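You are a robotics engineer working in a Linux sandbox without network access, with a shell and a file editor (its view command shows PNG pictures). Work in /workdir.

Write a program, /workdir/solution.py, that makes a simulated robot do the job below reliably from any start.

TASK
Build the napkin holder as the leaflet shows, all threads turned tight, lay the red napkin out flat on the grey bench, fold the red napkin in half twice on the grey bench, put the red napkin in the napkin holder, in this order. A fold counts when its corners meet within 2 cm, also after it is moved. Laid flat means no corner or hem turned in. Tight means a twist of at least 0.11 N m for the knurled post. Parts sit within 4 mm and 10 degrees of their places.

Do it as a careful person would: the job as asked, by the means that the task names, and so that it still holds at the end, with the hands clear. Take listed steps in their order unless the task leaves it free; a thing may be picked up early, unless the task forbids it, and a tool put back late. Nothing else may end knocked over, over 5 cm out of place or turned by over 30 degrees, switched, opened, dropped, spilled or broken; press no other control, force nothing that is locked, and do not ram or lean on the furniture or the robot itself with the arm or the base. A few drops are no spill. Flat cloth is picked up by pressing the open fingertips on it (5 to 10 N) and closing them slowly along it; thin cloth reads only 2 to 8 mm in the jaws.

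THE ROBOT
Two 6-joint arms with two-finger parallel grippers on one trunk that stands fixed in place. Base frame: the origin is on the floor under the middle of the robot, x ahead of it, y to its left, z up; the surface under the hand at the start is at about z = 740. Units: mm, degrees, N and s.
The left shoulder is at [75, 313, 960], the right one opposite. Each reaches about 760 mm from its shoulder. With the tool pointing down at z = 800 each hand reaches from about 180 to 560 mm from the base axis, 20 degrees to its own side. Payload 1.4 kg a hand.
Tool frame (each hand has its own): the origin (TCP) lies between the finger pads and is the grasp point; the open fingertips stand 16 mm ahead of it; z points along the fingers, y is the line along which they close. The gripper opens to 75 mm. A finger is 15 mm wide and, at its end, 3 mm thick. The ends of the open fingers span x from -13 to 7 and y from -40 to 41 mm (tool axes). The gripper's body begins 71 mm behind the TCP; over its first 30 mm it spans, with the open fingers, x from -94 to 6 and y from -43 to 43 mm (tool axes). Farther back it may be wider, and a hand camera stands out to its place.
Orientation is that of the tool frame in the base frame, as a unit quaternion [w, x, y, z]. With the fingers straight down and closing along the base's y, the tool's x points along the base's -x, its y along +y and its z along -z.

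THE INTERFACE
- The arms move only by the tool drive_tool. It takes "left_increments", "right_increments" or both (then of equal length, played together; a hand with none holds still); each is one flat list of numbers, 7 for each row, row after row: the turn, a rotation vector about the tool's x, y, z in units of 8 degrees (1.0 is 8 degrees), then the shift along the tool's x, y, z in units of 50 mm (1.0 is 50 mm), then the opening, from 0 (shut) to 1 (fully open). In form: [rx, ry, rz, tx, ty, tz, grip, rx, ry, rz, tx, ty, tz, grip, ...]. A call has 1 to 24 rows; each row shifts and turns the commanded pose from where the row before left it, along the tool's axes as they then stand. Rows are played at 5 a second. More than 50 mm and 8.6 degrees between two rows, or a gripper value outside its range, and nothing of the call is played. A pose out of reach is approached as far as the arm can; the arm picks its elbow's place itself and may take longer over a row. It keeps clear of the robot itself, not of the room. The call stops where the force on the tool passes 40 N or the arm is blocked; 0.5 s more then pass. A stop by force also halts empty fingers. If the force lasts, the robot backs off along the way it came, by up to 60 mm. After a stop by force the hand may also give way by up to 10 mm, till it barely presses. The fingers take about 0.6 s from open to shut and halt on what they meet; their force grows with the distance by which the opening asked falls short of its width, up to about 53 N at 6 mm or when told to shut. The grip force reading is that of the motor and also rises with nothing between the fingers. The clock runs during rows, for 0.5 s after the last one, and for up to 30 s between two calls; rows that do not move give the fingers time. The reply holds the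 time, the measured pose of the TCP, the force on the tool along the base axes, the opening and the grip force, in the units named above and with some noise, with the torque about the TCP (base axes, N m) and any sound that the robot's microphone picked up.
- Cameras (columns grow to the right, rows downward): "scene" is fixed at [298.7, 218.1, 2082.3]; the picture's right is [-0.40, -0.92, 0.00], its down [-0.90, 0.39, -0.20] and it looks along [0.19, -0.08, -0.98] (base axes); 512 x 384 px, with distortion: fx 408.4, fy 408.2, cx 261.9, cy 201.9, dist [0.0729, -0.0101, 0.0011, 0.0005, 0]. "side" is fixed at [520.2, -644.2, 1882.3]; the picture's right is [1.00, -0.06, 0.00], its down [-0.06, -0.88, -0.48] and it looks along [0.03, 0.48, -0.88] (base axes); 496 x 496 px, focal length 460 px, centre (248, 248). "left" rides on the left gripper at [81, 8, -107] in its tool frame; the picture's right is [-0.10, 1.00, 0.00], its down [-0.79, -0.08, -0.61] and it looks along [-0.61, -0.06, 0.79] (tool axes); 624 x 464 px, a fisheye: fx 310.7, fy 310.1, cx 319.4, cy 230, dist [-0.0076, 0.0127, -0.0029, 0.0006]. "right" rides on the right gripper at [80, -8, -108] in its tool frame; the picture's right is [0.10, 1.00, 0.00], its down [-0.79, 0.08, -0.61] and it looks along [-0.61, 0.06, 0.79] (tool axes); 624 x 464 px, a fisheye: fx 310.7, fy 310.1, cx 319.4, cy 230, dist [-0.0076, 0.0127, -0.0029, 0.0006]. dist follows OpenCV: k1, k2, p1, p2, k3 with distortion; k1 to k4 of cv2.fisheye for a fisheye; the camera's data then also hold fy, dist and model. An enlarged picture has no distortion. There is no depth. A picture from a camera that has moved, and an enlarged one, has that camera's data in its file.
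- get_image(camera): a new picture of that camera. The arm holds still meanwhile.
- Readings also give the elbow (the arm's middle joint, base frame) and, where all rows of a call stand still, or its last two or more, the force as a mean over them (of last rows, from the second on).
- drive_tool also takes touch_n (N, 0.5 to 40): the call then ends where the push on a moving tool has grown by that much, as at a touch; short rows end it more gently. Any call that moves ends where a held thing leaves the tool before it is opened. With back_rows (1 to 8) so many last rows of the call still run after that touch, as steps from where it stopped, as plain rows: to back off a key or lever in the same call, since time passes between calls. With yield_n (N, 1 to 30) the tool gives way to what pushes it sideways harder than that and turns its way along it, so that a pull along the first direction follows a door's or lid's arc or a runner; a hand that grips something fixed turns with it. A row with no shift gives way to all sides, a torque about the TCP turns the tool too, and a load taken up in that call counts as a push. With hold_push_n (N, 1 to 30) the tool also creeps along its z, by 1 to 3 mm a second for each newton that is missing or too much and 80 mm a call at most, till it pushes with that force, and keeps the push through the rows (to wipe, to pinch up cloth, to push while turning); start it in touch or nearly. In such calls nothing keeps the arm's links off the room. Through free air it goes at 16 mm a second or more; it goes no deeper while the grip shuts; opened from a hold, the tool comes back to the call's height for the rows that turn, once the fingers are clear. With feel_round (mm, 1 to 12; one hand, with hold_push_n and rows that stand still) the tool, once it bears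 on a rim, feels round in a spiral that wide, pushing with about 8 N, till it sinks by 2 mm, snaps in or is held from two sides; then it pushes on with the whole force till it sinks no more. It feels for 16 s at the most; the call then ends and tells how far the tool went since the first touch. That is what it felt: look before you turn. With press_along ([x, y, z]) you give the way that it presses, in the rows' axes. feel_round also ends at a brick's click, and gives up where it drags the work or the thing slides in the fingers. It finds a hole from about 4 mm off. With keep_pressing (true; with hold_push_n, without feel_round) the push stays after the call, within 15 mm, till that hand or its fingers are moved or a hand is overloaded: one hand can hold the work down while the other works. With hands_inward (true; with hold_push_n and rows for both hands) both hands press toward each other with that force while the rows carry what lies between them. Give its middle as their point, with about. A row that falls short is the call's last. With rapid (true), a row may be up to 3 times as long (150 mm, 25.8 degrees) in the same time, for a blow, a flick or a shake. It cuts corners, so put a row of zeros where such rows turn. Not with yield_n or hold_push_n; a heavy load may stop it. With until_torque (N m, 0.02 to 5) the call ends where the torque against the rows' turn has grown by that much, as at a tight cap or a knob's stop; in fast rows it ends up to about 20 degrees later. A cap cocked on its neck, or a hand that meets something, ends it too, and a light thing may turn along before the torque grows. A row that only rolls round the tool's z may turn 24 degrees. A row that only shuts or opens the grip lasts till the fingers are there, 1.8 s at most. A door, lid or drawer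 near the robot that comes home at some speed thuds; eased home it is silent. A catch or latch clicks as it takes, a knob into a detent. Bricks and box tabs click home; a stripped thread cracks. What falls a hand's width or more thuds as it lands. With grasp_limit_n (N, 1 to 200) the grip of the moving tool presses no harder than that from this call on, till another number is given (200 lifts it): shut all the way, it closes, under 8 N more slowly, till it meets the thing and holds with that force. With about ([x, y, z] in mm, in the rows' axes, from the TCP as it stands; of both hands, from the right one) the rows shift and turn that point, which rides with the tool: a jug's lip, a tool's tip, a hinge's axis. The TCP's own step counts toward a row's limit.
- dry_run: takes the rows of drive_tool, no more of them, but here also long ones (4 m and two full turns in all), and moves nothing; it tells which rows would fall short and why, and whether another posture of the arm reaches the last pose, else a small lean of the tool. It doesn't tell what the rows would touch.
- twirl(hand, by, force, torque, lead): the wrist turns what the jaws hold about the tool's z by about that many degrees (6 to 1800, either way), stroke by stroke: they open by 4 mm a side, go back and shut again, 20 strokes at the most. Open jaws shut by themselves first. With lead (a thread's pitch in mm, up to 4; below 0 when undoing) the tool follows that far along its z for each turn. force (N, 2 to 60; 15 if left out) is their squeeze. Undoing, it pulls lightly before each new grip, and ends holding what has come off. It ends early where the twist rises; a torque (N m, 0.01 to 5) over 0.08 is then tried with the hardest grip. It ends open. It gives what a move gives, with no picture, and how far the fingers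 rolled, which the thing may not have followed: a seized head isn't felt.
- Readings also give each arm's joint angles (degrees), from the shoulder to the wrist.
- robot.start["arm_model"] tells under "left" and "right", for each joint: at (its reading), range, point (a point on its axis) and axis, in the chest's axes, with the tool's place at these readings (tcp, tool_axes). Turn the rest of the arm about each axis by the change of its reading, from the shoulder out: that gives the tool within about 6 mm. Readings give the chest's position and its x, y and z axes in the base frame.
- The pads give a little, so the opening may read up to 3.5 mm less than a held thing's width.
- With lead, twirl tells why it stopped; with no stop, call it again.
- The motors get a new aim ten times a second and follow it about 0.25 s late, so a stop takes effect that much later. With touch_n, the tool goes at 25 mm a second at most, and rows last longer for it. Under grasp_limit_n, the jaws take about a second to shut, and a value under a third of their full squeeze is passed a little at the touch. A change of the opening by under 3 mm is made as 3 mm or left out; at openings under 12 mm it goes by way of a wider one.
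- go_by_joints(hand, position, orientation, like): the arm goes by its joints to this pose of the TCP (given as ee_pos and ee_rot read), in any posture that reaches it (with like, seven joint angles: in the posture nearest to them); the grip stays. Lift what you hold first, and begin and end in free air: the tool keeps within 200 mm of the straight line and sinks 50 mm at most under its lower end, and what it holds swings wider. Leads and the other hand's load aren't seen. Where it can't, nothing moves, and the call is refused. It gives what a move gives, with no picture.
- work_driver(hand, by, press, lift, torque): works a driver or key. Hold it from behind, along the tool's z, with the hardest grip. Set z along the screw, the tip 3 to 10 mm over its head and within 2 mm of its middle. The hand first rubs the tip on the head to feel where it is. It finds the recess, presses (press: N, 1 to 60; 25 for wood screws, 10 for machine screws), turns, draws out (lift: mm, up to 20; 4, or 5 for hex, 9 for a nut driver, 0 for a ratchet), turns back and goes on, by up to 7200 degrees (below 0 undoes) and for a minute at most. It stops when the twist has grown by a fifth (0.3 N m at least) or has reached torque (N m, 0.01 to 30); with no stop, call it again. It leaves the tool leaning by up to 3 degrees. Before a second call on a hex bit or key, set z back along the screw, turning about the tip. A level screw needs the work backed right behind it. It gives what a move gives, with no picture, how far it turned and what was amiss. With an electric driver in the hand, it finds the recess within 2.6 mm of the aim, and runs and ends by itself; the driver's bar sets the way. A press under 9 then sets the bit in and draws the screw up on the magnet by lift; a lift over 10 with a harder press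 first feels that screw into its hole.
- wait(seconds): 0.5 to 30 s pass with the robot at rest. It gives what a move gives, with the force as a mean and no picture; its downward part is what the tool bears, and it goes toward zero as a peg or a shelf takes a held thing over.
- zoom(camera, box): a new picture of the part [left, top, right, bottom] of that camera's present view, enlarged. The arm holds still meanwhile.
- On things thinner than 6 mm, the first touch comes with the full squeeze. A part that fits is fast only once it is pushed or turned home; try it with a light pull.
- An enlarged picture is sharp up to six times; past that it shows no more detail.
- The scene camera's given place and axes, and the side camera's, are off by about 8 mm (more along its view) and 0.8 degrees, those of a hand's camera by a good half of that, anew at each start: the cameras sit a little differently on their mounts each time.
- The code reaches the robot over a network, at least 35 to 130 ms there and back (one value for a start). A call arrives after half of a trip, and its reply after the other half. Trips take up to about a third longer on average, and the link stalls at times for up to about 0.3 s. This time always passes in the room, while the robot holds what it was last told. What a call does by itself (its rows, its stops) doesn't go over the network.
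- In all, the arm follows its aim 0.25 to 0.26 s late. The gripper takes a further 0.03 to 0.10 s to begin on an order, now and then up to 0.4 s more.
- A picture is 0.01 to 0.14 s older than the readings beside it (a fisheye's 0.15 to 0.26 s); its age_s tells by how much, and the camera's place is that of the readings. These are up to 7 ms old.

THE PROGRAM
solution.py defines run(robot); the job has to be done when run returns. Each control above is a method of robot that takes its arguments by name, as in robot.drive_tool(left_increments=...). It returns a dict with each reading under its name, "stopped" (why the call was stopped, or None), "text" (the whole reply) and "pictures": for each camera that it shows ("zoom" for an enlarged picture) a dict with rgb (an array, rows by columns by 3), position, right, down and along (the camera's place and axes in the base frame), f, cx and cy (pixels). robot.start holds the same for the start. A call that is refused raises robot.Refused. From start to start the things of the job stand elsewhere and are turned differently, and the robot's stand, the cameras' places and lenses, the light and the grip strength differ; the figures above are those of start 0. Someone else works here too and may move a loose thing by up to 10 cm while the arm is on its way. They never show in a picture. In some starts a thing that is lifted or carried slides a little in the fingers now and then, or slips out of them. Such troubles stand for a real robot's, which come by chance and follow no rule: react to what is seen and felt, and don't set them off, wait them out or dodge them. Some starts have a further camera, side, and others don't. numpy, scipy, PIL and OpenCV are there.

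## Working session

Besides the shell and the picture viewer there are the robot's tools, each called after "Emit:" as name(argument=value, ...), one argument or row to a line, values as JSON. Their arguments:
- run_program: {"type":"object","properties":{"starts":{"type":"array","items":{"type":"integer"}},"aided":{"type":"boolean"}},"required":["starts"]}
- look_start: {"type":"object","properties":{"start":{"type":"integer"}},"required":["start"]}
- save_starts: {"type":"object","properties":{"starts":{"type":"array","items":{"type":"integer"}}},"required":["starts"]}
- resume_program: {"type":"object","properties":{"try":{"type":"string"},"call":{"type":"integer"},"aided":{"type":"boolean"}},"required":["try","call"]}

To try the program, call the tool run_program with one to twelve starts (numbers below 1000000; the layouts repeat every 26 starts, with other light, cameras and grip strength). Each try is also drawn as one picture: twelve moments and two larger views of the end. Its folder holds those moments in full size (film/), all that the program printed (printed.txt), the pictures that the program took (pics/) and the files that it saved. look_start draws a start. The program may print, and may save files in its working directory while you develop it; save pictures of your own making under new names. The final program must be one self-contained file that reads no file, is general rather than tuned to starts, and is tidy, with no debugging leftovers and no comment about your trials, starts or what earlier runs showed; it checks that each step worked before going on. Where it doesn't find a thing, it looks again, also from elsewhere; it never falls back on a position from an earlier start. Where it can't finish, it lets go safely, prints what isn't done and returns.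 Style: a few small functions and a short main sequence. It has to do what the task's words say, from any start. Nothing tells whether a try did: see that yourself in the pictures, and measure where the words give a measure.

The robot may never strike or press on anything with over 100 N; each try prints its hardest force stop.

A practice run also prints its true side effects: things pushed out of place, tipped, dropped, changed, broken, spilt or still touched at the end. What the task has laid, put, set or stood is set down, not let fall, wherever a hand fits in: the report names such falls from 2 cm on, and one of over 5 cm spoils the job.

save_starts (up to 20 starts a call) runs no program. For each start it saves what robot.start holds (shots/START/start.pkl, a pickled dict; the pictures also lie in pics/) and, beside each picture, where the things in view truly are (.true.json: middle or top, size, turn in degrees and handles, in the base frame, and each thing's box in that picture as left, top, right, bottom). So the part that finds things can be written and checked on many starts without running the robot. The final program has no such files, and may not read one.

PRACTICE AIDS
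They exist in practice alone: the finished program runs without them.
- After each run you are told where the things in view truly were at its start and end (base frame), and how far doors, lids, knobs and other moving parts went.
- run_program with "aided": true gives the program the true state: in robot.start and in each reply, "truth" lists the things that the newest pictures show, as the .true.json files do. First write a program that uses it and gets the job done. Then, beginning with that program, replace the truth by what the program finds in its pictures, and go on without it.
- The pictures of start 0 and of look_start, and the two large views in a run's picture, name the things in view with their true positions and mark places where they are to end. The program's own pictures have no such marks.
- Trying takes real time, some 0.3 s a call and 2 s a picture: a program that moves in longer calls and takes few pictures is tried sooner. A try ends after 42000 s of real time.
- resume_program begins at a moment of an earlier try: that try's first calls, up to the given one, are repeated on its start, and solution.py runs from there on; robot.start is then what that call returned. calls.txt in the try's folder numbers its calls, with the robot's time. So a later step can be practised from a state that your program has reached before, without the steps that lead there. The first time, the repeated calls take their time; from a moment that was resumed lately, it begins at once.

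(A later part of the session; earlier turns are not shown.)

```bash
cd /workdir && cat src/h_handling.py
```

```text
# ---------------------------------------------------------------- carrying the napkin
# Pinches hold the ends of a ridge. A ridge's pose has y along the ridge and x toward the cloth that trails.

PINCH_OPENING = 42.0
HEM_INSET, SIDE_INSET = 7.0 + PINCH_OPENING / 2, 11.0  # from the hems to the middle of a pinch, along and across its closing way
PLEAT, JAM = 1.1, 4.5  # closer jaws hold no pleat, and wider ones have jammed on a pleat with a flat top
LEANS = np.arange(0, 101, 2.5)

# Where a ridge goes as the hanging cloth is pulled out: back and up from its last place, and the fingers' lean toward the cloth.
# It waits at the hang, goes through the swing at a stop per row, and slowly through the touchdown. Then the jaws open by `parting`.
# `rise` gives the shares of the way to the hang that are gone at half height, at full height, and later.
Pull = collections.namedtuple("Pull", "hang swing touchdown parting rise", defaults=[(0.2, 0.4, 0.7)])
HEM_PULL = Pull([(359, 355, 40), (359, 335, 40)], [(231, 297, 36), (124, 202, 25), (39, 91, 12)], [(-10, 44, 7), (-20, 29, 5), (-10, 10, 3), (0, 2, 0)], 55)
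ROUGH_PULL = Pull([(290, 372, 0), (290, 352, 0)], [(175, 325, 0), (80, 240, -5), (22, 130, -12), (5, 50, -15)], [(0, 13, -15)], 55)
FOLD_PULL = Pull([(245, 208, 22), (245, 188, 22)], [(165, 168, 22), (100, 100, 24), (58, 46, 27)], [(28, 17, 30), (0, 10, 30)], 18)
STOW_PULL = Pull([(174, 228, 18), (176, 196, 18), (203, 190, 18)], [(130, 165, 18), (70, 100, 18), (34, 46, 20)], [(12, 17, 20), (0, 8, 20)], 18, (0.05, 0.15, 0.6))


def within_reach(hand, tools, most=14.0, slack=5.0):
    """The tool poses, leaning outward about the fingertips as far as the reach needs, by `most` from one to the next."""
    tips = tools[:, :3, 3] + tools[:, :3, :3] @ FINGERTIPS
    axes = unit(np.cross((tips - shoulder(hand.side)) * [1, 1, 0], Z))

    def leant(leans):
        turns = Rotation.from_rotvec((axes * leans[..., None]).reshape(-1, 3), degrees=True).as_matrix()
        out = np.tile(tools, (len(leans), 1, 1, 1))
        out[..., :3, :3] = turns.reshape(len(leans), -1, 3, 3) @ tools[:, :3, :3]
        out[..., :3, 3] = tips - out[..., :3, :3] @ FINGERTIPS
        return out

    room = hand.slack(leant(LEANS[:, None]))
    need = LEANS[np.argmax(room >= np.minimum(slack, room.max(0)), 0)]
    order = np.arange(len(need))
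    return leant((need - most * np.abs(order[:, None] - order)).max(1)[None])[0], need


def sweep(rig, stops, step=30.0, **options):
    """Move hands together through poses, given as equally long lists."""
    paths = {hand: [] for hand in stops}
    last = {hand: hand.aim for hand in stops}
    for goals in zip(*stops.values()):
        count = max(len(hand.line(goal, step, last[hand])) for hand, goal in zip(stops, goals))
        for hand, goal in zip(stops, goals):
            paths[hand] += [(blend(last[hand], goal, (i + 1) / count), hand.opening) for i in range(count)]
            last[hand] = goal
    return rig.drive(paths, **options)


def bench_room(room, points, overhang=0.0):
    """How far points of the bench top are from its edges and from the things on it."""
    edges = (BENCH_SIZE / 2 + overhang - np.abs(carry(inv(room.bench), points)[..., :2])).min(-1)
    things = room.clutter + [Block(room.holder, (HOLDER_HALF, HOLDER_HALF, 99)), Block(room.board, (*BOARD_HALF, 99))]
    return np.min([edges] + [block.distance(points) for block in things], 0)


def free_place(room, size, yaw, wanted, overhang=0.0):
    """A place for a rectangle of cloth, clear of other things and near a wanted point."""
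    spots = carry(turn(Z, yaw), box(*(np.linspace(-s / 2, s / 2, 11) for s in size), (0,)))
    middles = box(np.arange(300, 620, 10), np.arange(-200, 240, 10), (CLOTH_Z,))
    margins = bench_room(room, middles[:, None] + spots, overhang).min(1)
    scores = np.minimum(margins, 18 + margins / 10) - norm((middles[:, :2] - wanted) * [0.15, 0.05])
    return flat_pose(*middles[scores.argmax(), :2], yaw, CLOTH_Z)


# `skew` is that of the cloth there, to the ridge. An exact pinch is aimed by the hand's camera, and an even one has to draw in both sides alike.
# `tilt` lowers the finger that stands ahead on the closing way. At a brim the fingers lean outward with their straight sides to the cloth,
# so as to take nothing but the lower layer's hem.
Pinch = collections.namedtuple("Pinch", "place closing cost skew exact even opening press tilt drift brim leans",
                               defaults=(0.0, 0.0, True, False, PINCH_OPENING, 12.0, 1.5, 0.0, False, (0, 10, 20, 27, 38)))


class Carry:
    """A way for the hands to take the napkin by a ridge and bring that through `stops`. `pinches` gives the choices for each of its ends."""

    roll = 0.0  # the fingers' lean toward the cloth as they take it

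    def __init__(self, room, pinches, inward, widest=0.0):
        self.room, self.grips, self.cost = room, {}, np.inf
        places = np.array([choices[0].place for choices in pinches])
        if len(places) == 2:
            inward = square_to(places[1] - places[0]) * np.sign(square_to(places[1] - places[0]) @ inward)
        self.start = flat_pose(*places.mean(0), heading(inward), level(room, places.mean(0)))
        self.span = self.width = norm(places[-1] - places[0])
        self.widest = max(widest, self.span) * (len(places) - 1)
        self.pinches = {np.sign(square_to(inward) @ (choices[0].place - places.mean(0))): choices for choices in pinches}
        self.shifts = dict.fromkeys(room.rig.hands, 0.0)

    def tools(self, hand, sign, pinch, grip, span):
        righting = swivel(Z, -pinch.skew * np.clip(np.arange(len(self.stops) - 1) / 2, 0, 1))
        tools, leans = within_reach(hand, moved(self.stops[1:] @ shift(y=sign * span / 2) @ righting @ grip, self.shifts[hand]))
        return np.r_[[self.start @ shift(y=sign * self.span / 2) @ turn(Y, -self.roll) @ grip], tools], leans

    def ways(self, hand, sign, most=9):
        """The cheapest ways in which a hand can carry one end: (cost, tool poses, pinch, grip)."""
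        found, outward = [], sign * self.start[:3, 1]
        options = [(pinch.cost + (lean / 13) ** 2, pinch, flat_pose(*pinch.place, heading(pinch.closing), level(self.room, pinch.place) + abs(lean) / 10)
                    @ turn(X, lean) @ turn(Z, yaw) @ DOWN @ pose(-FINGERTIPS))
                   for pinch in self.pinches[sign] for lean in {*pinch.leans, *np.negative(pinch.leans)} for yaw in (90, -90)]
        options = [(cost + max(0, 280 - self.span) * max(0, 0.45 + outward @ tool[:3, 2]) / 4 * abs(sign), pinch, tool)
                   for cost, pinch, tool in options if not pinch.brim or (outward @ tool[:3, [0, 2]]).max() < 0]
        for cost, pinch, tool in sorted(options, key=lambda option: option[0]):
            if len(found) < most and hand.slack(tool) > 2.5:
                grip = inv(self.start @ shift(y=sign * self.span / 2)) @ tool
                tools, leans = (np.concatenate(part) for part in zip(*[self.tools(hand, sign, pinch, grip, span) for span in {self.span, self.widest}]))
                margin = hand.slack(tools).min()
                if margin > 1:
                    margin = min(margin, self.room.clearance(hand, moved(tools, (8 + self.roll / 3) * Z), pinch.opening, other=False)[0],
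                                 self.room.clearance(hand, moved(tools[1:], 8 * Z), self.parting, other=False).min(),
                                 trunk_gap(hand, hand.pushing(tools[0], -pinch.press * Z, FINGERTIPS), hand_balls(pinch.opening)) + 11)
                if margin > 1:
                    found.append((cost + leans.max() / 6 + leans[-1] / 4 + 2 * max(0, 5 - margin), tools, pinch, grip))
        return found

    def plan(self, hand=None):
        """Choose the grips, for both hands or for the given one; the cost stays infinite where there are none."""
        hands = [hand] if hand else self.room.rig.hands
        signs = [0] if hand else [hand.side * np.sign(self.stops[:, 1, 1].sum()) for hand in hands]
        for ways in sorted(itertools.product(*map(self.ways, hands, signs)), key=lambda ways: sum(way[0] for way in ways)):
            cost = sum(way[0] for way in ways)
            if cost < self.cost and len(ways) == 2:
                gap = min(arms_apart(dict(zip(hands, tools))) for tools in zip(ways[0][1], ways[1][1]))
                cost += np.inf if gap < 6 else max(0, 20 - gap) / 3
            if cost < self.cost:
                self.cost, self.grips = cost, {hand: (sign, *way[2:]) for hand, sign, way in zip(hands, signs, ways)}
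        return self

    def turned(self, way):
        """Where a direction of the napkin points after the move."""
        return turn(Z, heading(self.stops[-1, :3, 1]) - heading(self.start[:3, 1]))[:2, :2] @ way

    def paths(self, first, last=None):
        return {hand: self.tools(hand, *grip, self.width)[0][first:last] for hand, grip in self.grips.items()}

    def approach(self, cloth, openings):
        """Bring the hands over their places, and see that the napkin still lies there."""
        require(self.grips, "the hands cannot reach the napkin")
        for hand, path in self.paths(0, 1).items():
            travel(self.room, hand, moved(backed(path[0], 25), 25 * Z), openings[hand])
        require(lies_still(self.room, cloth), "the napkin has been moved")


class Drape(Carry):
    """Pinch the napkin, lift it till it hangs, and pull it out on the bench. As the jaws open, the trailing finger stands still."""

    def __init__(self, room, pinches, inward, end, pull, widest=0.0):
        super().__init__(room, pinches, inward, widest)
        self.end, self.pull, self.parting = end, pull, pull.parting
        back, height, lean = pull.hang[0]
        lift = [blend(self.start, end @ shift(back), share) @ shift(z=z) @ turn(Y, -share * lean)
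                for share, z in zip((0, 0, *pull.rise, 1), (0, 50, 0.55 * height, *[height + 25] * 3))]
        lay = [end @ shift(x, 0, z) @ turn(Y, -lean) for x, z, lean in pull.hang + pull.swing + pull.touchdown]
        self.stops = np.array(lift + lay + [lay[-1] @ shift(-pull.parting / 2, 0, z) for z in (0, 50)])

    def held(self):
        return all(hand.width > PLEAT for hand in self.grips)

    def take(self, cloth):
        """Returns by how much the hands' own cameras corrected their places, or nothing if a hand has no hold."""
        return take_pleats(self.room.rig, cloth, {hand: (path[0], self.grips[hand][1]) for hand, path in self.paths(0, 1).items()})

    def through(self, first, last, step):
        """Go through stops; where the robot halts on the way, go on from the next one."""
        hand = next(iter(self.grips))
        for _ in range(3):
            if not sweep(self.room.rig, self.paths(first, last), step):
                break
            path = self.paths(first, last)[hand]
            first += min(len(path) - 1, norm(path[:, :3, 3] - at(hand.pose)).argmin() + 1)

    def play(self, cloth):
        rig, (swing, landing) = self.room.rig, 6 + np.cumsum((len(self.pull.hang), len(self.pull.swing)))
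        self.approach(cloth, {hand: grip[1].opening for hand, grip in self.grips.items()})
        shifts = self.take(cloth)
        require(shifts, "a pinch did not take")
        self.shifts = shifts
        self.through(1, 6, 40)
        if self.widest > self.span and self.held():
            self.stretch()
        self.through(6, 7, 30)
        rig.update(rig.robot.wait(seconds=1.0))
        watch_hang(self)
        self.through(7, swing, 15)
        for hand in self.grips:
            hand.catch_up()
        rig.drive({hand: [(tool, 0) for tool in path] for hand, path in self.paths(swing, landing).items()}, rapid=True)
        self.through(landing, -2, 14)
        print("   down", [hand.width for hand in self.grips])
        watch_down(self)
        self.leave()

    def stretch(self):
        """Move the hands apart till the soft arms begin to lag, as the cloth between them comes taut."""
        left, right = self.room.rig.hands
        lags = [norm(at(left.aim) - at(right.aim)) - norm(at(left.pose) - at(right.pose))]
        while self.width < self.widest and self.held() and lags[-1] < min(lags) + 7:
            self.width = min(self.width + 12, self.widest)
            sweep(self.room.rig, self.paths(5, 6))
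            lags.append(norm(at(left.aim) - at(right.aim)) - norm(at(left.pose) - at(right.pose)))
        self.width -= max(0, lags[-1] - min(lags) - 5)

    def leave(self):
        rig, paths, shares = self.room.rig, self.paths(-3), np.linspace(0, 1, 2 + self.parting // 15)[1:]
        opening = {hand: [(blend(*path[:2], share), share * self.parting) for share in shares] for hand, path in paths.items()}
        rising = {hand: [(blend(*path[1:], share), self.parting) for share in (0, 0.4, 1)] for hand, path in paths.items()}
        if rig.drive({hand: opening[hand] + rising[hand] for hand in paths}):
            rig.drive({hand: rising[hand][:1] * 3 + rising[hand] for hand in paths})
        rig.drive({hand: [(path[-1], max(self.parting, PINCH_OPENING))] * 2 for hand, path in paths.items()})


class Tweak(Drape):
    """Pinch the upper layer of the folded napkin beside the crease, and draw it back a little over the lower one."""

    def __init__(self, room, pinches, to):
        Carry.__init__(self, room, [[pinch] for pinch in pinches], pinches[0].closing)
        self.parting = 30
        self.stops = np.array([self.start @ shift(x, 0, z) for x, z in ((0, 0), (to, 6), (to - self.parting / 2, 4), (to - self.parting / 2, 50))])

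    def play(self, cloth):
        self.approach(cloth, {hand: grip[1].opening for hand, grip in self.grips.items()})
        self.shifts = self.take(cloth)
        require(self.shifts, "a pinch did not take")
        self.through(1, 2, 10)
        self.room.rig.settle({hand: path[0] for hand, path in self.paths(1, 2).items()}, 2.0, 1)
        watch_pinch(self.room.rig, 'pulled')
        self.leave()


class Scoop(Drape):
    """Take a folded napkin by its last fold: the lower finger skims the bench and gets under the fold as the jaws shut."""

    roll = 28.0
    bite = ((-8, 30), (-2, 26), (4, 20), (8, 14), (10, 0), (10, 0), (10, 0))  # the lower fingertip's way from the fold, and the opening

    def take(self, cloth):
        rig, paths, shifts = self.room.rig, self.paths(0, 1), dict.fromkeys(self.grips, np.zeros(3))

        def tool(hand, ahead, opening, rise):
            return moved(paths[hand][0], self.start[:3, :3] @ (ahead * X + turn(Y, -self.roll)[:3, 0] * max(opening, 3) / 2 + rise * Z) + shifts[hand])

        hovers = lambda: {hand: tool(hand, *self.bite[0], 10) for hand in paths}
        sweep(rig, {hand: [hover] for hand, hover in hovers().items()}, 20)
        rig.settle(hovers(), 2.0, 1)
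        shifts = {hand: seen_shift(hand, cloth, self.grips[hand][1].place, shifts[hand]) for hand in paths}
        rig.settle(hovers(), 1.3, 3)
        lags = {hand: at(hand.aim) - at(hover) for hand, hover in hovers().items()}
        rig.drive({hand: [(hand.pushing(moved(tool(hand, *self.bite[0], rise), lags[hand]), -force * Z, FINGERTIPS), hand.opening)
                          for rise, force in ((6, 0), (3, 0), (1, 1), (0, 3), (0, 4))] for hand in paths})
        watch_pinch(rig, 'before')
        floors = {hand: np.clip((carry(hand.pose, FINGERTIPS) - carry(tool(hand, *self.bite[0], 0), FINGERTIPS))[2], -4, 9) for hand in paths}
        print("   floors", [(carry(hand.pose, FINGERTIPS) - carry(tool(hand, *self.bite[0], 0), FINGERTIPS), hand.force.round()) for hand in paths])
        push = 2 * self.start[:3, 0] - 4 * Z
        rows = {hand: [(hand.pushing(moved(tool(hand, *step, floors[hand]), lags[hand]), push, FINGERTIPS), step[1]) for step in self.bite] for hand in paths}
        stop = rig.drive(rows)
        if stop:
            rig.drive({hand: rows[hand][-4:] for hand in paths})
        wait_for_squeeze(rig, paths)
        print("   scooped", stop and stop[:60], [hand.width for hand in paths], [(carry(hand.pose, FINGERTIPS) - carry(tool(hand, *self.bite[-1], floors[hand]), FINGERTIPS), hand.force.round()) for hand in paths])
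        watch_pinch(rig, 'shut')
        self.shifts, bites = shifts, {hand: [moved(hand.pose, 4 * Z)] for hand in paths}
        if self.held():
            self.through(1, 2, 25)
        if not self.held():
            sweep(rig, bites, 15)
        return shifts if self.held() else {}


class Slide(Carry):
    """Press a fingertip of each hand on the napkin at two spots, and move these on the bench: both by a motion, or apart till they are `widest`."""

    parting = 0

    def __init__(self, room, spots, motion=np.eye(4), widest=0.0):
        along = unit(spots[1] - spots[0])
        pinches = [[Pinch(spot, turn(Z, by)[:2, :2] @ along, opening=0, press=6) for by in range(0, 180, 30)] for spot in spots]
        super().__init__(room, pinches, square_to(along), widest)
        shares = np.linspace(0, 1, 2 + int(apart(self.start, motion @ self.start)[1] / 5))
        self.stops = np.array([blend(self.start, motion @ self.start, share) for share in shares])

    def play(self, cloth):
        rig, paths = self.room.rig, self.paths(0)
        self.approach(cloth, dict.fromkeys(paths, 0))
        for width in np.arange(self.widest, self.span, -8)[::-1]:
            self.width = width
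            paths = {hand: [*paths[hand], *path] for hand, path in self.paths(-1).items()}
        sweep(rig, {hand: [moved(path[0], 6 * Z)] for hand, path in paths.items()}, 20)
        rig.settle({hand: moved(path[0], 6 * Z) for hand, path in paths.items()}, 2.0, 1)

        def pressed(hand, index, by, share=1.0):
            return hand.pushing(moved(paths[hand][index], by), -share * self.grips[hand][1].press * Z, FINGERTIPS), 0

        steps = [(0, 3 * Z, 0), (0, 0, 0), (0, 0, 0.3), (0, 0, 0.7), *((i, 0) for i in range(len(paths[rig.left])))]
        if not rig.drive({hand: [pressed(hand, *step) for step in steps] for hand in paths}):
            lags = {hand: np.clip(carry(path[-1], FINGERTIPS) - carry(hand.pose, FINGERTIPS), -18, 18) * [1, 1, 0] for hand, path in paths.items()}
            print("   lags", [lag.round() for lag in lags.values()])
            rig.drive({hand: [pressed(hand, -1, share * lag) for share in (0.5, 1)] for hand, lag in lags.items()})
        sweep(rig, {hand: [moved(hand.pose, rise * Z) for rise in (0, 10, 50)] for hand in paths}, 20)


def watch_hang(drape):
    pass


def watch_down(drape):
    pass


def take_pleats(rig, cloth, targets):
    """Pinch, and pinch anew where the jaws are empty, jammed, or off the middle that they are to hold; returns the corrections of all hands, or of none."""
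    shifts, tilts = dict.fromkeys(targets, np.zeros(3)), {hand: pinch.tilt for hand, (_, pinch) in targets.items()}
    for other_tilt in (3.0, 0.0, 1.5, 1.5):
        pinches = {hand: pinch for hand, (_, pinch) in targets.items()}
        tools = {hand: moved(tool @ pose(FINGERTIPS) @ turn(X, tilts[hand] * np.sign(tool[:2, 1] @ pinch.closing)) @ pose(-FINGERTIPS), 8 * Z)
                 for hand, (tool, pinch) in targets.items()}
        sweep(rig, {hand: [moved(tool, shifts[hand])] for hand, tool in tools.items()}, 20)
        rig.settle({hand: moved(tool, shifts[hand]) for hand, tool in tools.items()}, 2.0, 1)
        shifts.update({hand: seen_shift(hand, cloth, pinch.place, shifts[hand]) for hand, pinch in pinches.items() if pinch.exact})
        for hand, tool in tools.items():
            shifts[hand] = next((share * shifts[hand] for share in (1, 0.7, 0.4) if hand.slack(moved(tool, share * shifts[hand])) > 0), 0 * Z)
        rig.settle({hand: moved(tool, shifts[hand]) for hand, tool in tools.items()}, 1.3, 3)
        watch_pinch(rig, 'before')
        press_and_close(rig, pinches)
        watch_pinch(rig, 'shut')
        for hand, pinch in pinches.items():
            miss = off_middle(hand, cloth, pinch) if pinch.even else 0.0
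            print("   pinched", hand.name, "tilt", round(tilts[hand], 1), "width", hand.width, *["miss", round(miss, 1)] * pinch.even)
            tilts[hand] = tilts[hand] - np.clip(miss / 7, -1.3, 1.3) if pinch.even else other_tilt
            if hand.width > PLEAT and (not pinch.even or abs(miss) < 7.5 and hand.width < JAM):
                del targets[hand]
        if not targets:
            return shifts
        if all(pinch.even for pinch in pinches.values()):
            press_and_open(rig, {hand: pinches[hand] for hand in targets})
        else:
            let_go(rig, {hand: pinches[hand].opening for hand in targets}, 6)
    return {}


def watch_pinch(rig, name):
    pass


def press_through(rig, rests, pinches, steps):
    """Press the fingertips on the cloth by shares of the full press and at openings, with a jiggle that keeps the joints from sticking."""
    return rig.drive({hand: [(hand.pushing(drifted(rests[hand], pinch, width), -share * pinch.press * Z, FINGERTIPS) @ shift(0.6 * (i % 2)), width)
                             for i, (share, width) in enumerate(steps(hand))] for hand, pinch in pinches.items()})


def drifted(tool, pinch, width):
    return moved(tool, np.r_[pinch.closing, 0] * pinch.drift * (pinch.opening - width) / 2)


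def press_and_close(rig, pinches):
    rests = {hand: moved(hand.aim, -9 * Z) for hand in pinches}
    press_through(rig, rests, pinches, lambda hand: [(share, hand.opening) for share in (0, 0.3, 0.6, 1, 1)])
    if press_through(rig, rests, pinches, lambda hand: [(1, width) for width in (*np.arange(hand.opening, 11, -5)[1:], 0, 0)]):
        press_through(rig, rests, pinches, lambda hand: [(1, hand.width)] * 2 + [(1, 0)] * 3)
    sweep(rig, {hand: [drifted(rest, pinches[hand], 0)] for hand, rest in rests.items()}, 15)
    wait_for_squeeze(rig, pinches)


def press_and_open(rig, pinches):
    """Undo pinches, so that the cloth lies flat again."""
    rests = {hand: hand.aim for hand in pinches}
    press_through(rig, rests, pinches, lambda hand: [(0.5, width) for width in (0, 0, *np.linspace(12, pinches[hand].opening, 7), pinches[hand].opening)])
    sweep(rig, {hand: [rest, moved(rest, 8 * Z)] for hand, rest in rests.items()}, 15)


def wait_for_squeeze(rig, hands):
    for _ in range(8):
        if any(hand.squeeze < 25 and hand.width > PLEAT for hand in hands):
            rig.update(rig.robot.wait(seconds=0.7))


def let_go(rig, openings, height):
    rig.drive({hand: [(backed(hand.aim, by), width) for by, width in ((6, hand.opening), (6, opening), (6, opening), (height, opening))]
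               for hand, opening in openings.items()})
```

```bash
cd /workdir && cat src/i_napkin.py
```

```text
# ---------------------------------------------------------------- spreading and folding the napkin

def tip_pinches(cloth, tip, inward, neat):
    """The ways to pinch at a tip of the outline, for a ridge that has the cloth on its inward side."""
    pinches = []
    if tip.true > 0.4:
        hem, side = sorted(tip.ways, key=lambda way: way @ inward)
        skew = wrap(heading(side) - heading(inward))
        pinches += [Pinch(tip.place + SIDE_INSET * hem + HEM_INSET * side, turn(Z, by)[:2, :2] @ side, abs(by) / 2, skew) for by in (0, 12, -12)]
    spots = tip.place + box(range(-50, 51, 3), range(-50, 51, 3), (0,))[:, :2]
    for by in () if neat else (0, 30, -30, 60, -60, 90):
        closing = turn(Z, by)[:2, :2] @ inward
        depth = np.minimum(*(cloth.read(cloth.depth, spots + s * PINCH_OPENING / 2 * closing) for s in (1, -1)))
        misses = norm(spots - tip.place) + 50 * np.maximum(0, 10 - depth)
        pinches.append(Pinch(spots[misses.argmin()], closing, abs(by) / 8 + misses.min() / 4, exact=False))
    return sorted(pinches, key=lambda pinch: pinch.cost)


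def hem_points(cloth, corner):
    """Places on the hems that run straight from a true corner, as far as the cloth lies flat there; given as tips."""
    for way, inward in (corner.ways, corner.ways[::-1]):
        place = corner.place + 50 * way
        for gone in range(75, 351, 25):
            last, place = place, cloth.edge(place + 25 * way, -inward)
            if norm(place - last) > 26.5 or cloth.squareness(norm(cloth.plan.points[..., :2] - last - 25 * inward) < 45, way) < 0.4:
                break
            way = unit(way + unit(place - last))
            inward = square_to(way) * np.sign(square_to(way) @ inward)
            if gone >= 125:
                yield Tip(place, np.array([-way, inward]), 90, 0.41, 0.2)


def holds(room, cloth, loose):
    """Pairs of tips by which to lift the napkin, with their promise of being neighbouring corners: likely ones, with the cloth to one side of them,
    on the `loose` side, which hung lowest, and wide apart, though not by the whole length of a napkin that lies like a rope."""
    on_hems = [(tip, point) for tip in cloth.tips if tip.true > 0.4 for point in hem_points(cloth, tip)]
    for a, b in [*itertools.combinations(cloth.tips, 2), *on_hems]:
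        span, across = norm(b.place - a.place), square_to(unit(b.place - a.place))
        if 120 < span < NAPKIN + 25:
            bulk, beyond = (cloth.centre - a.place) @ across, max(cloth.read(cloth.depth, np.linspace(a.place, b.place, 20)))
            far, width = max(cloth.outline @ loose) - min(a.place @ loose, b.place @ loose), span - 1.5 * max(0, span - 100 - 600 * cloth.share)
            yield 150 * (a.likely + b.likely) + 0.7 * (width - beyond) + 0.4 * abs(bulk) - far / 4 + 10 * room.whims(()), a, b, across * np.sign(bulk)


def away(room):
    """Where a rough pull ends."""
    return free_place(room, (280, NAPKIN + 50), heading(room.bench[:, 0]) + 180, (400, 30)) @ shift(-140)


def plan_unfolding(room, cloth):
    """Lift a folded napkin by the far corners of its top layer, with pinches too shallow for the layers below."""
    outward, aside = cloth.side(X[:2])[0], cloth.side(Y[:2])[0]
    pinches = [[Pinch(cloth.corner(outward + way) - 36 * outward - 20 * way, -outward, opening=36, press=10)] for way in (aside, -aside)]
    drape = Drape(room, pinches, -outward, away(room), ROUGH_PULL, NAPKIN + 5).plan()
    return drape if drape.grips else None


def plan_spread(room, cloth, lays, loose):
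    """The most promising lift. Held by two true corners, the napkin is pulled toward the robot and should come to lie flat; if it nearly does
    after so many `lays`, that is done again. Else it is pulled away, which leaves the corners that hung lowest near at hand."""
    yaw, depth = heading(room.bench[:, 0]), NAPKIN - HEM_INSET - PINCH_OPENING / 2
    toward = free_place(room, (NAPKIN, NAPKIN), yaw, (410, 20)) @ shift(NAPKIN / 2 - depth)
    far, best = away(room), (-np.inf, None)
    for promise, a, b, inward in sorted(holds(room, cloth, loose), key=lambda hold: -hold[0])[:40]:
        fit = lays < 2 and cloth.share > 0.8 and norm(b.place - a.place) > NAPKIN - 20 if lays else min(a.true, b.true) > 0.42
        for neat in (True, False)[not (fit and inward[0] > 0):]:
            if promise + 100 * neat - 15 > best[0]:
                pinches = [tip_pinches(cloth, tip, inward, neat and tip.true > 0.4) for tip in (a, b)]
                way = (inward, toward, HEM_PULL) if neat else (-inward * np.sign(inward[0]), far, ROUGH_PULL)
                drape = Drape(room, pinches, *way, NAPKIN + 5).plan()
                print("   hold", a.place.round(), b.place.round(), round(a.true, 2), round(b.true, 2), round(promise), round(heading(inward)), neat, drape.cost)
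                best = max(best, (promise + 100 * neat - drape.cost, drape), key=lambda choice: choice[0])
    for tip in sorted(cloth.tips, key=lambda tip: tip.angle - 100 * tip.true + 10 * room.whims(())):
        for hand in room.rig.hands if best[1] is None else ():
            drape = Drape(room, [tip_pinches(cloth, tip, unit(cloth.centre - tip.place), False)], -X[:2], far, ROUGH_PULL).plan(hand)
            best = max(best, (-drape.cost, drape), key=lambda choice: choice[0])
    require(best[1], "no part of the napkin is within reach")
    return best[1]


def plan_smoothing(room, cloth, hem_first):
    """Pull two corners of a nearly flat napkin apart: the near ones if their hem is slack, or the ends of a diagonal that falls short."""
    frame = cloth.rectangle()[0]
    corners = np.array([cloth.corner(frame[:2, :2] @ signs) for signs in ((1, 1), (-1, -1), (1, -1), (-1, 1))])
    a, b = corners[corners[:, 0].argsort()[:2]]
    slides = []
    if hem_first and 300 < norm(b - a) and (cloth.bow(a, b) > 9 or norm(b - a) < NAPKIN - 14):
        inward = square_to(unit(b - a)) * np.sign(square_to(b - a)[0])
        spots = np.array([cloth.edge(spot, -inward) + 10 * inward for spot in (a + 22 * unit(b - a), b - 22 * unit(b - a))])
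        slides.append(Slide(room, spots, widest=NAPKIN - 30))
    for a, b in sorted(corners.reshape(2, 2, 2), key=lambda ends: norm(ends[1] - ends[0])):
        if 440 < norm(b - a) < DIAGONAL - 8:
            slides.append(Slide(room, np.array([a, b]) + np.outer((22, -22), unit(b - a)), widest=DIAGONAL - 40))
    return next((slide for slide in slides if slide.plan().grips), None)


def is_flat(cloth, leeway=0.0):
    """Whether the napkin lies flat with no corner or hem turned in."""
    corners = np.array([tip.place for tip in cloth.tips if tip.true > 0.2 * 0.5 ** leeway])
    return len(corners) == 4 and cloth.share > 0.95 - leeway / 300 and all(
        norm(b - a) > NAPKIN - 19 - leeway / 2 and cloth.bow(a, b) < 12 + leeway for a, b in zip(corners, np.roll(corners, 1, 0)))


def middle_pinches(cloth, across, insets, aside=0.0):
    """Pinches just inside the edges that lie in a direction and against it, on the napkin's middle line or `aside` farther from the robot."""
    across, middle, half = cloth.side(across)
    along, steps, pinches, stripes = square_to(across) * np.sign(square_to(across)[0]), np.arange(-225, 226), [], []
    for outward, inset in zip((across, -across), insets):
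        edge = middle + half * outward
        covered = cloth.read(cloth.mask, strip(edge, along, steps, np.arange(15, 45, 3)[:, None] * -outward)).mean(1)
        place = cloth.edge(edge + along * (covered @ steps / covered.sum() + aside), outward) - inset * outward
        pinches.append(place)
        stripes.append(stripe_wave(cloth.read(cloth.red, strip(place, along, steps[150:300], np.arange(8, 24, 2)[:, None] * -outward)), steps[150:300]))
    askew = wave_shift(stripes[0] / stripes[1]) / 2
    return [Pinch(place + by * along, along, even=True, tilt=0.0) for place, by in zip(pinches, (askew, -askew))]


def fold_drape(room, pinches, places, stretch):
    """Lift the napkin by its middle line, so that the halves hang side by side, and pull them out together near one of the places."""
    span = norm(pinches[0].place - pinches[1].place)
    for wanted in places:
        middle = free_place(room, (NAPKIN / 2, span + 55), heading(room.bench[:, 0]), wanted)
        drape = Drape(room, [[pinch] for pinch in pinches], middle[:2, 0], middle @ shift(PINCH_OPENING / 2 - NAPKIN / 4), FOLD_PULL, span + stretch).plan()
        if drape.grips:
            break
    return drape


def plan_first_fold(room, cloth):
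    expect(cloth.share > 0.9, "the napkin does not lie flat")
    return fold_drape(room, middle_pinches(cloth, Y[:2], (SIDE_INSET, SIDE_INSET)), ((390, 10), (450, 10)), 8)


def plan_tweak(room, cloth, opened, asides=(80, -80), inset=28, opening=34, drift=0.8, press=9, to=4):
    opened, middle, half = cloth.side(opened)
    pinches = [Pinch(cloth.edge(middle - half * opened + aside * square_to(opened), -opened) + inset * opened, opened, opening=opening, press=press, tilt=0.5, drift=drift)
               for aside in asides]
    return min((Tweak(room, pinches, to).plan(hand) for hand in (room.rig.hands if len(asides) == 1 else [None])), key=lambda tweak: tweak.cost)


def second_drape(room, brim, closed, stretch=0):
    pinches = brim._replace(opening=48, tilt=-0.6, brim=True, leans=(20, 27)), closed._replace(opening=48, tilt=-0.6)
    return fold_drape(room, pinches, ((400, 110), (390, 10), (450, 10)), stretch)


def plan_turn(room, cloth, opened):
    """Turn the once folded napkin on the bench, so that both hands reach the middle of its long edges. `opened` points to its open edge."""
    check_first_fold(cloth, opened)
    opened, middle, _ = cloth.side(opened)
    start, best = flat_pose(*middle, heading(opened), CLOTH_Z), (np.inf, None)
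    x, y = np.clip((65, 85) + 15 * room.whims(2), (20, 55), (70, 130))
    rim = carry(start, box((-NAPKIN / 4, NAPKIN / 4), np.linspace(-NAPKIN / 2, NAPKIN / 2, 9), (0,)))
    for by, aside in itertools.product((-100, -112, 100, 112), (5, 35)):
        end = free_place(room, (NAPKIN / 2, NAPKIN), heading(-room.bench[:, 0]) + by, (400, aside), 45)
        fold = second_drape(room, *(Pinch(carry(end, (x, 0, 0))[:2], end[:2, 1]) for x in (NAPKIN / 4 - 6, 10 - NAPKIN / 4)))
        if fold.cost + 6 < best[0]:
            slide = Slide(room, carry(start, np.outer((1, -1), (np.sign(by) * x, y, 0)))[:, :2], end @ inv(start)).plan()
            brush = max(0, -min(bench_room(room, carry(stop @ inv(slide.start), rim), 80).min() for stop in slide.stops))
            print("   turn", by, at(end), slide.cost, fold.cost, brush)
            best = min(best, (slide.cost / 2 + fold.cost + brush + 2 * room.whims(()), slide), key=lambda choice: choice[0])
    require(best[1], "the folded napkin cannot be turned")
    return best[1]


def plan_second_fold(room, cloth, opened, inset=6, stretch=0):
    check_first_fold(cloth, opened)
    return second_drape(room, *middle_pinches(cloth, opened, (inset, 14)), stretch)


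def check_first_fold(cloth, opened):
    expect(np.all(np.abs(cloth.rectangle()[1] - (NAPKIN / 2 + 5, NAPKIN)) < 14), "the first fold is not even")


def check_second_fold(cloth, inward, opened):
    expect(np.all(np.abs(cloth.rectangle()[1] - NAPKIN / 2 - 4) < 12), "the second fold is not even")


def crease_pinches(cloth, inward, opened):
    """At both ends of the second fold, from which the napkin lies `inward`."""
    (inward, middle, length), (opened, _, half), pinches = cloth.side(inward), cloth.side(opened), []
    for outward, inset in ((opened, 9), (-opened, 16)):
        corner = middle - length * inward + half * outward
        crease, edge = cloth.edge(corner - 25 * outward, -inward), cloth.edge(corner + 30 * inward, outward)
        pinches.append(Pinch(crease + ((edge - crease) @ outward - inset) * outward, -inward, opening=30, press=3))
    return pinches


def plan_relay(room, cloth, inward, opened, pull=STOW_PULL):
    """Lift a folded napkin by its last fold, and pull it out afresh on the bench."""
    pinches = crease_pinches(cloth, inward, opened)
    for wanted in ((400, 60), (450, 10), (420, -100)):
        middle = free_place(room, (NAPKIN / 2, norm(pinches[0].place - pinches[1].place) + 55), heading(room.bench[:, 0]), wanted)
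        scoop = Scoop(room, [[pinch] for pinch in pinches], -pinches[0].closing, middle @ shift(12 - NAPKIN / 4), pull).plan()
        if scoop.grips:
            break
    return scoop


def stow_scoop(room, pinches):
    """Lift the folded napkin by its second fold, and pull it out in the holder."""
    best = (np.inf, None)
    for yaw, by, back in itertools.product((0, 90, 180, 270), (0, 8, -8), (72, 62)):
        end = room.holder @ turn(Z, yaw + by) @ shift(-back, 0, HOLDER_TOP + 2)
        if end[0, 0] > 0.6:
            scoop = Scoop(room, [[pinch] for pinch in pinches], -pinches[0].closing, end, STOW_PULL).plan()
            best = min(best, (scoop.cost + abs(by) / 2 - back, scoop), key=lambda choice: choice[0])
    return best[1]


def central(room, holder):
    """From 0 to 3, how well both hands can lay the napkin in the holder at this pose."""
    x, y, yaw = *at(holder)[:2], (heading(holder[:3, 0]) + 62) % 90 - 45
    return np.clip(min(43 - abs(x - 468), y + 255 - 8 * room.mishaps, 2 * (25 - abs(yaw))) // 8 + 10, 0, 12) / 4


def plan_stow(room, cloth, inward, opened):
    """Where the hands do not both reach into the holder, that is first drawn nearer."""
    check_second_fold(cloth, inward, opened)
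    pinches = crease_pinches(cloth, inward, opened)
    scoop = stow_scoop(room, pinches)
    if not scoop:
        move_holder(room, cloth, central)
        scoop = stow_scoop(room, pinches)
    require(scoop, "the hands cannot bring the napkin to the holder")
    return scoop


def move_holder(room, cloth, rating):
    """Drag the holder, keeping it clear of the napkin."""
    frame, size = cloth.rectangle()
    room.heap = [Block(frame, (*size / 2, 0), 30)]
    try:
        drag_holder(room, rating)
    finally:
        room.heap = []


# ---------------------------------------------------------------- the job

def let_go_and_look(room):
    """After a mishap with the napkin: leave it, and see where the holder and the board stand."""
    let_go(room.rig, dict.fromkeys(room.rig.hands, PINCH_OPENING), 30)
    relocate_boards(room)


def make(room, what, plan, *ways):
    """Look at the napkin, plan a move, make it and return it; after a mishap, begin again with the look."""
    def step():
        cloth = find_napkin(room)
        move = plan(room, cloth, *ways)
        move.play(cloth)
        return move
    return persist(room, what, step, lambda: let_go_and_look(room), 4)


def look(room):
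    return persist(room, "find the napkin", lambda: find_napkin(room), lambda: let_go_and_look(room), 3)


def spread(room, folded):
    """Lift the napkin and pull it out, and smooth what is nearly flat, till it lies flat where it can be folded. Returns how it lies."""
    moves = ""  # so far: r for a rough pull, h for a pull by a hem, s for a smoothing, d for a drag of the holder

    def step():
        nonlocal moves
        cloth = find_napkin(room)
        flat = is_flat(cloth, np.clip(2 * moves.count("h") - 2, 0, 6))
        if flat and plan_first_fold(room, cloth).grips:
            return cloth
        on_holder = within(np.pad(cloth.outline, [(0, 0), (0, 1)]), room.holder, HOLDER_HALF).any()
        if lane(room, room.holder) < LANE - 40 and not on_holder and moves.count("d") < 2:
            moves += "d"
            return move_holder(room, cloth, roomy)
        lays, smoothings = moves.rpartition("r")[2].count("h"), len(moves) - len(moves.rstrip("s"))
        nearly = (lays or cloth.share > 0.9) and not flat and cloth.share > (0.7, 0.7, 0.88, 0.93, 2)[smoothings]
        slide = nearly and plan_smoothing(room, cloth, smoothings in (0, 3))
        move = slide or folded and not moves and plan_unfolding(room, cloth) or plan_spread(room, cloth, lays, -X[:2])
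        moves += "s" if slide else "h" if move.pull is HEM_PULL else "r"
        move.play(cloth)
        room.mishaps //= 2
    return persist(room, "lay the napkin out flat", step, lambda: let_go_and_look(room), 12)


def bare_brim(room, opened, flat_margin):
    """Tweak the once folded napkin till its lower hem sticks out far enough to be pinched alone."""
    for tweaks in itertools.count():
        brim = wave_shift(look(room).margin(opened) / flat_margin)
        print("   brim", round(brim, 1))
        if brim > 7 - tweaks / 2:
            return
        expect(tweaks < 4, "the lower hem stays covered")
        make(room, "bare the lower hem", plan_tweak, opened)


def fold_and_stow(room, flat):
    """Each move is planned from a look that checks the move before."""
    fold = make(room, "fold the napkin", plan_first_fold)
    opened = fold.end[:2, 0]
    bare_brim(room, opened, flat.margin(fold.start[:2, 0]))
    opened = make(room, "turn the napkin", plan_turn, opened).turned(opened)
    fold = make(room, "fold the napkin again", plan_second_fold, opened)
    scoop = make(room, "put the napkin in the holder", plan_stow, fold.end[:2, 0], fold.turned(opened))
    cloth = look(room)
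    check_second_fold(cloth, scoop.end[:2, 0], scoop.turned(fold.turned(opened)))
    expect(within(np.pad(cloth.outline, [(0, 0), (0, 1)]), room.holder, HOLDER_HALF).all(), "the napkin hangs out of the holder")


def serve_napkin(room, rounds=6):
    """A napkin that has come to lie badly is spread and folded afresh."""
    room.heap = []
    for attempt in range(rounds):
        try:
            return fold_and_stow(room, spread(room, attempt > 0))
        except Failed as failure:
            print(f"Beginning again with the napkin: {failure}.")
    raise Failed("the napkin is not lying folded in the holder")


def clear_hands(room):
    """Set down what the hands still hold, and move them out of the way."""
    for hand in room.rig.hands:
        with contextlib.suppress(Failed):
            if hand.part:
                put_down(room, hand)
        with contextlib.suppress(Failed):
            park(room, hand)


def run(robot):
    room, left = Room(robot), "building the holder, and laying out, folding and stowing the napkin"
    try:
        survey(room)
        build_holder(room)
        left = "laying out, folding and stowing the napkin"
        serve_napkin(room)
        print("Done: the folded napkin lies in the finished holder.")
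    except (Failed, robot.Refused) as failure:
        print(f"Not done: {left} ({failure}).")
    clear_hands(room)
```

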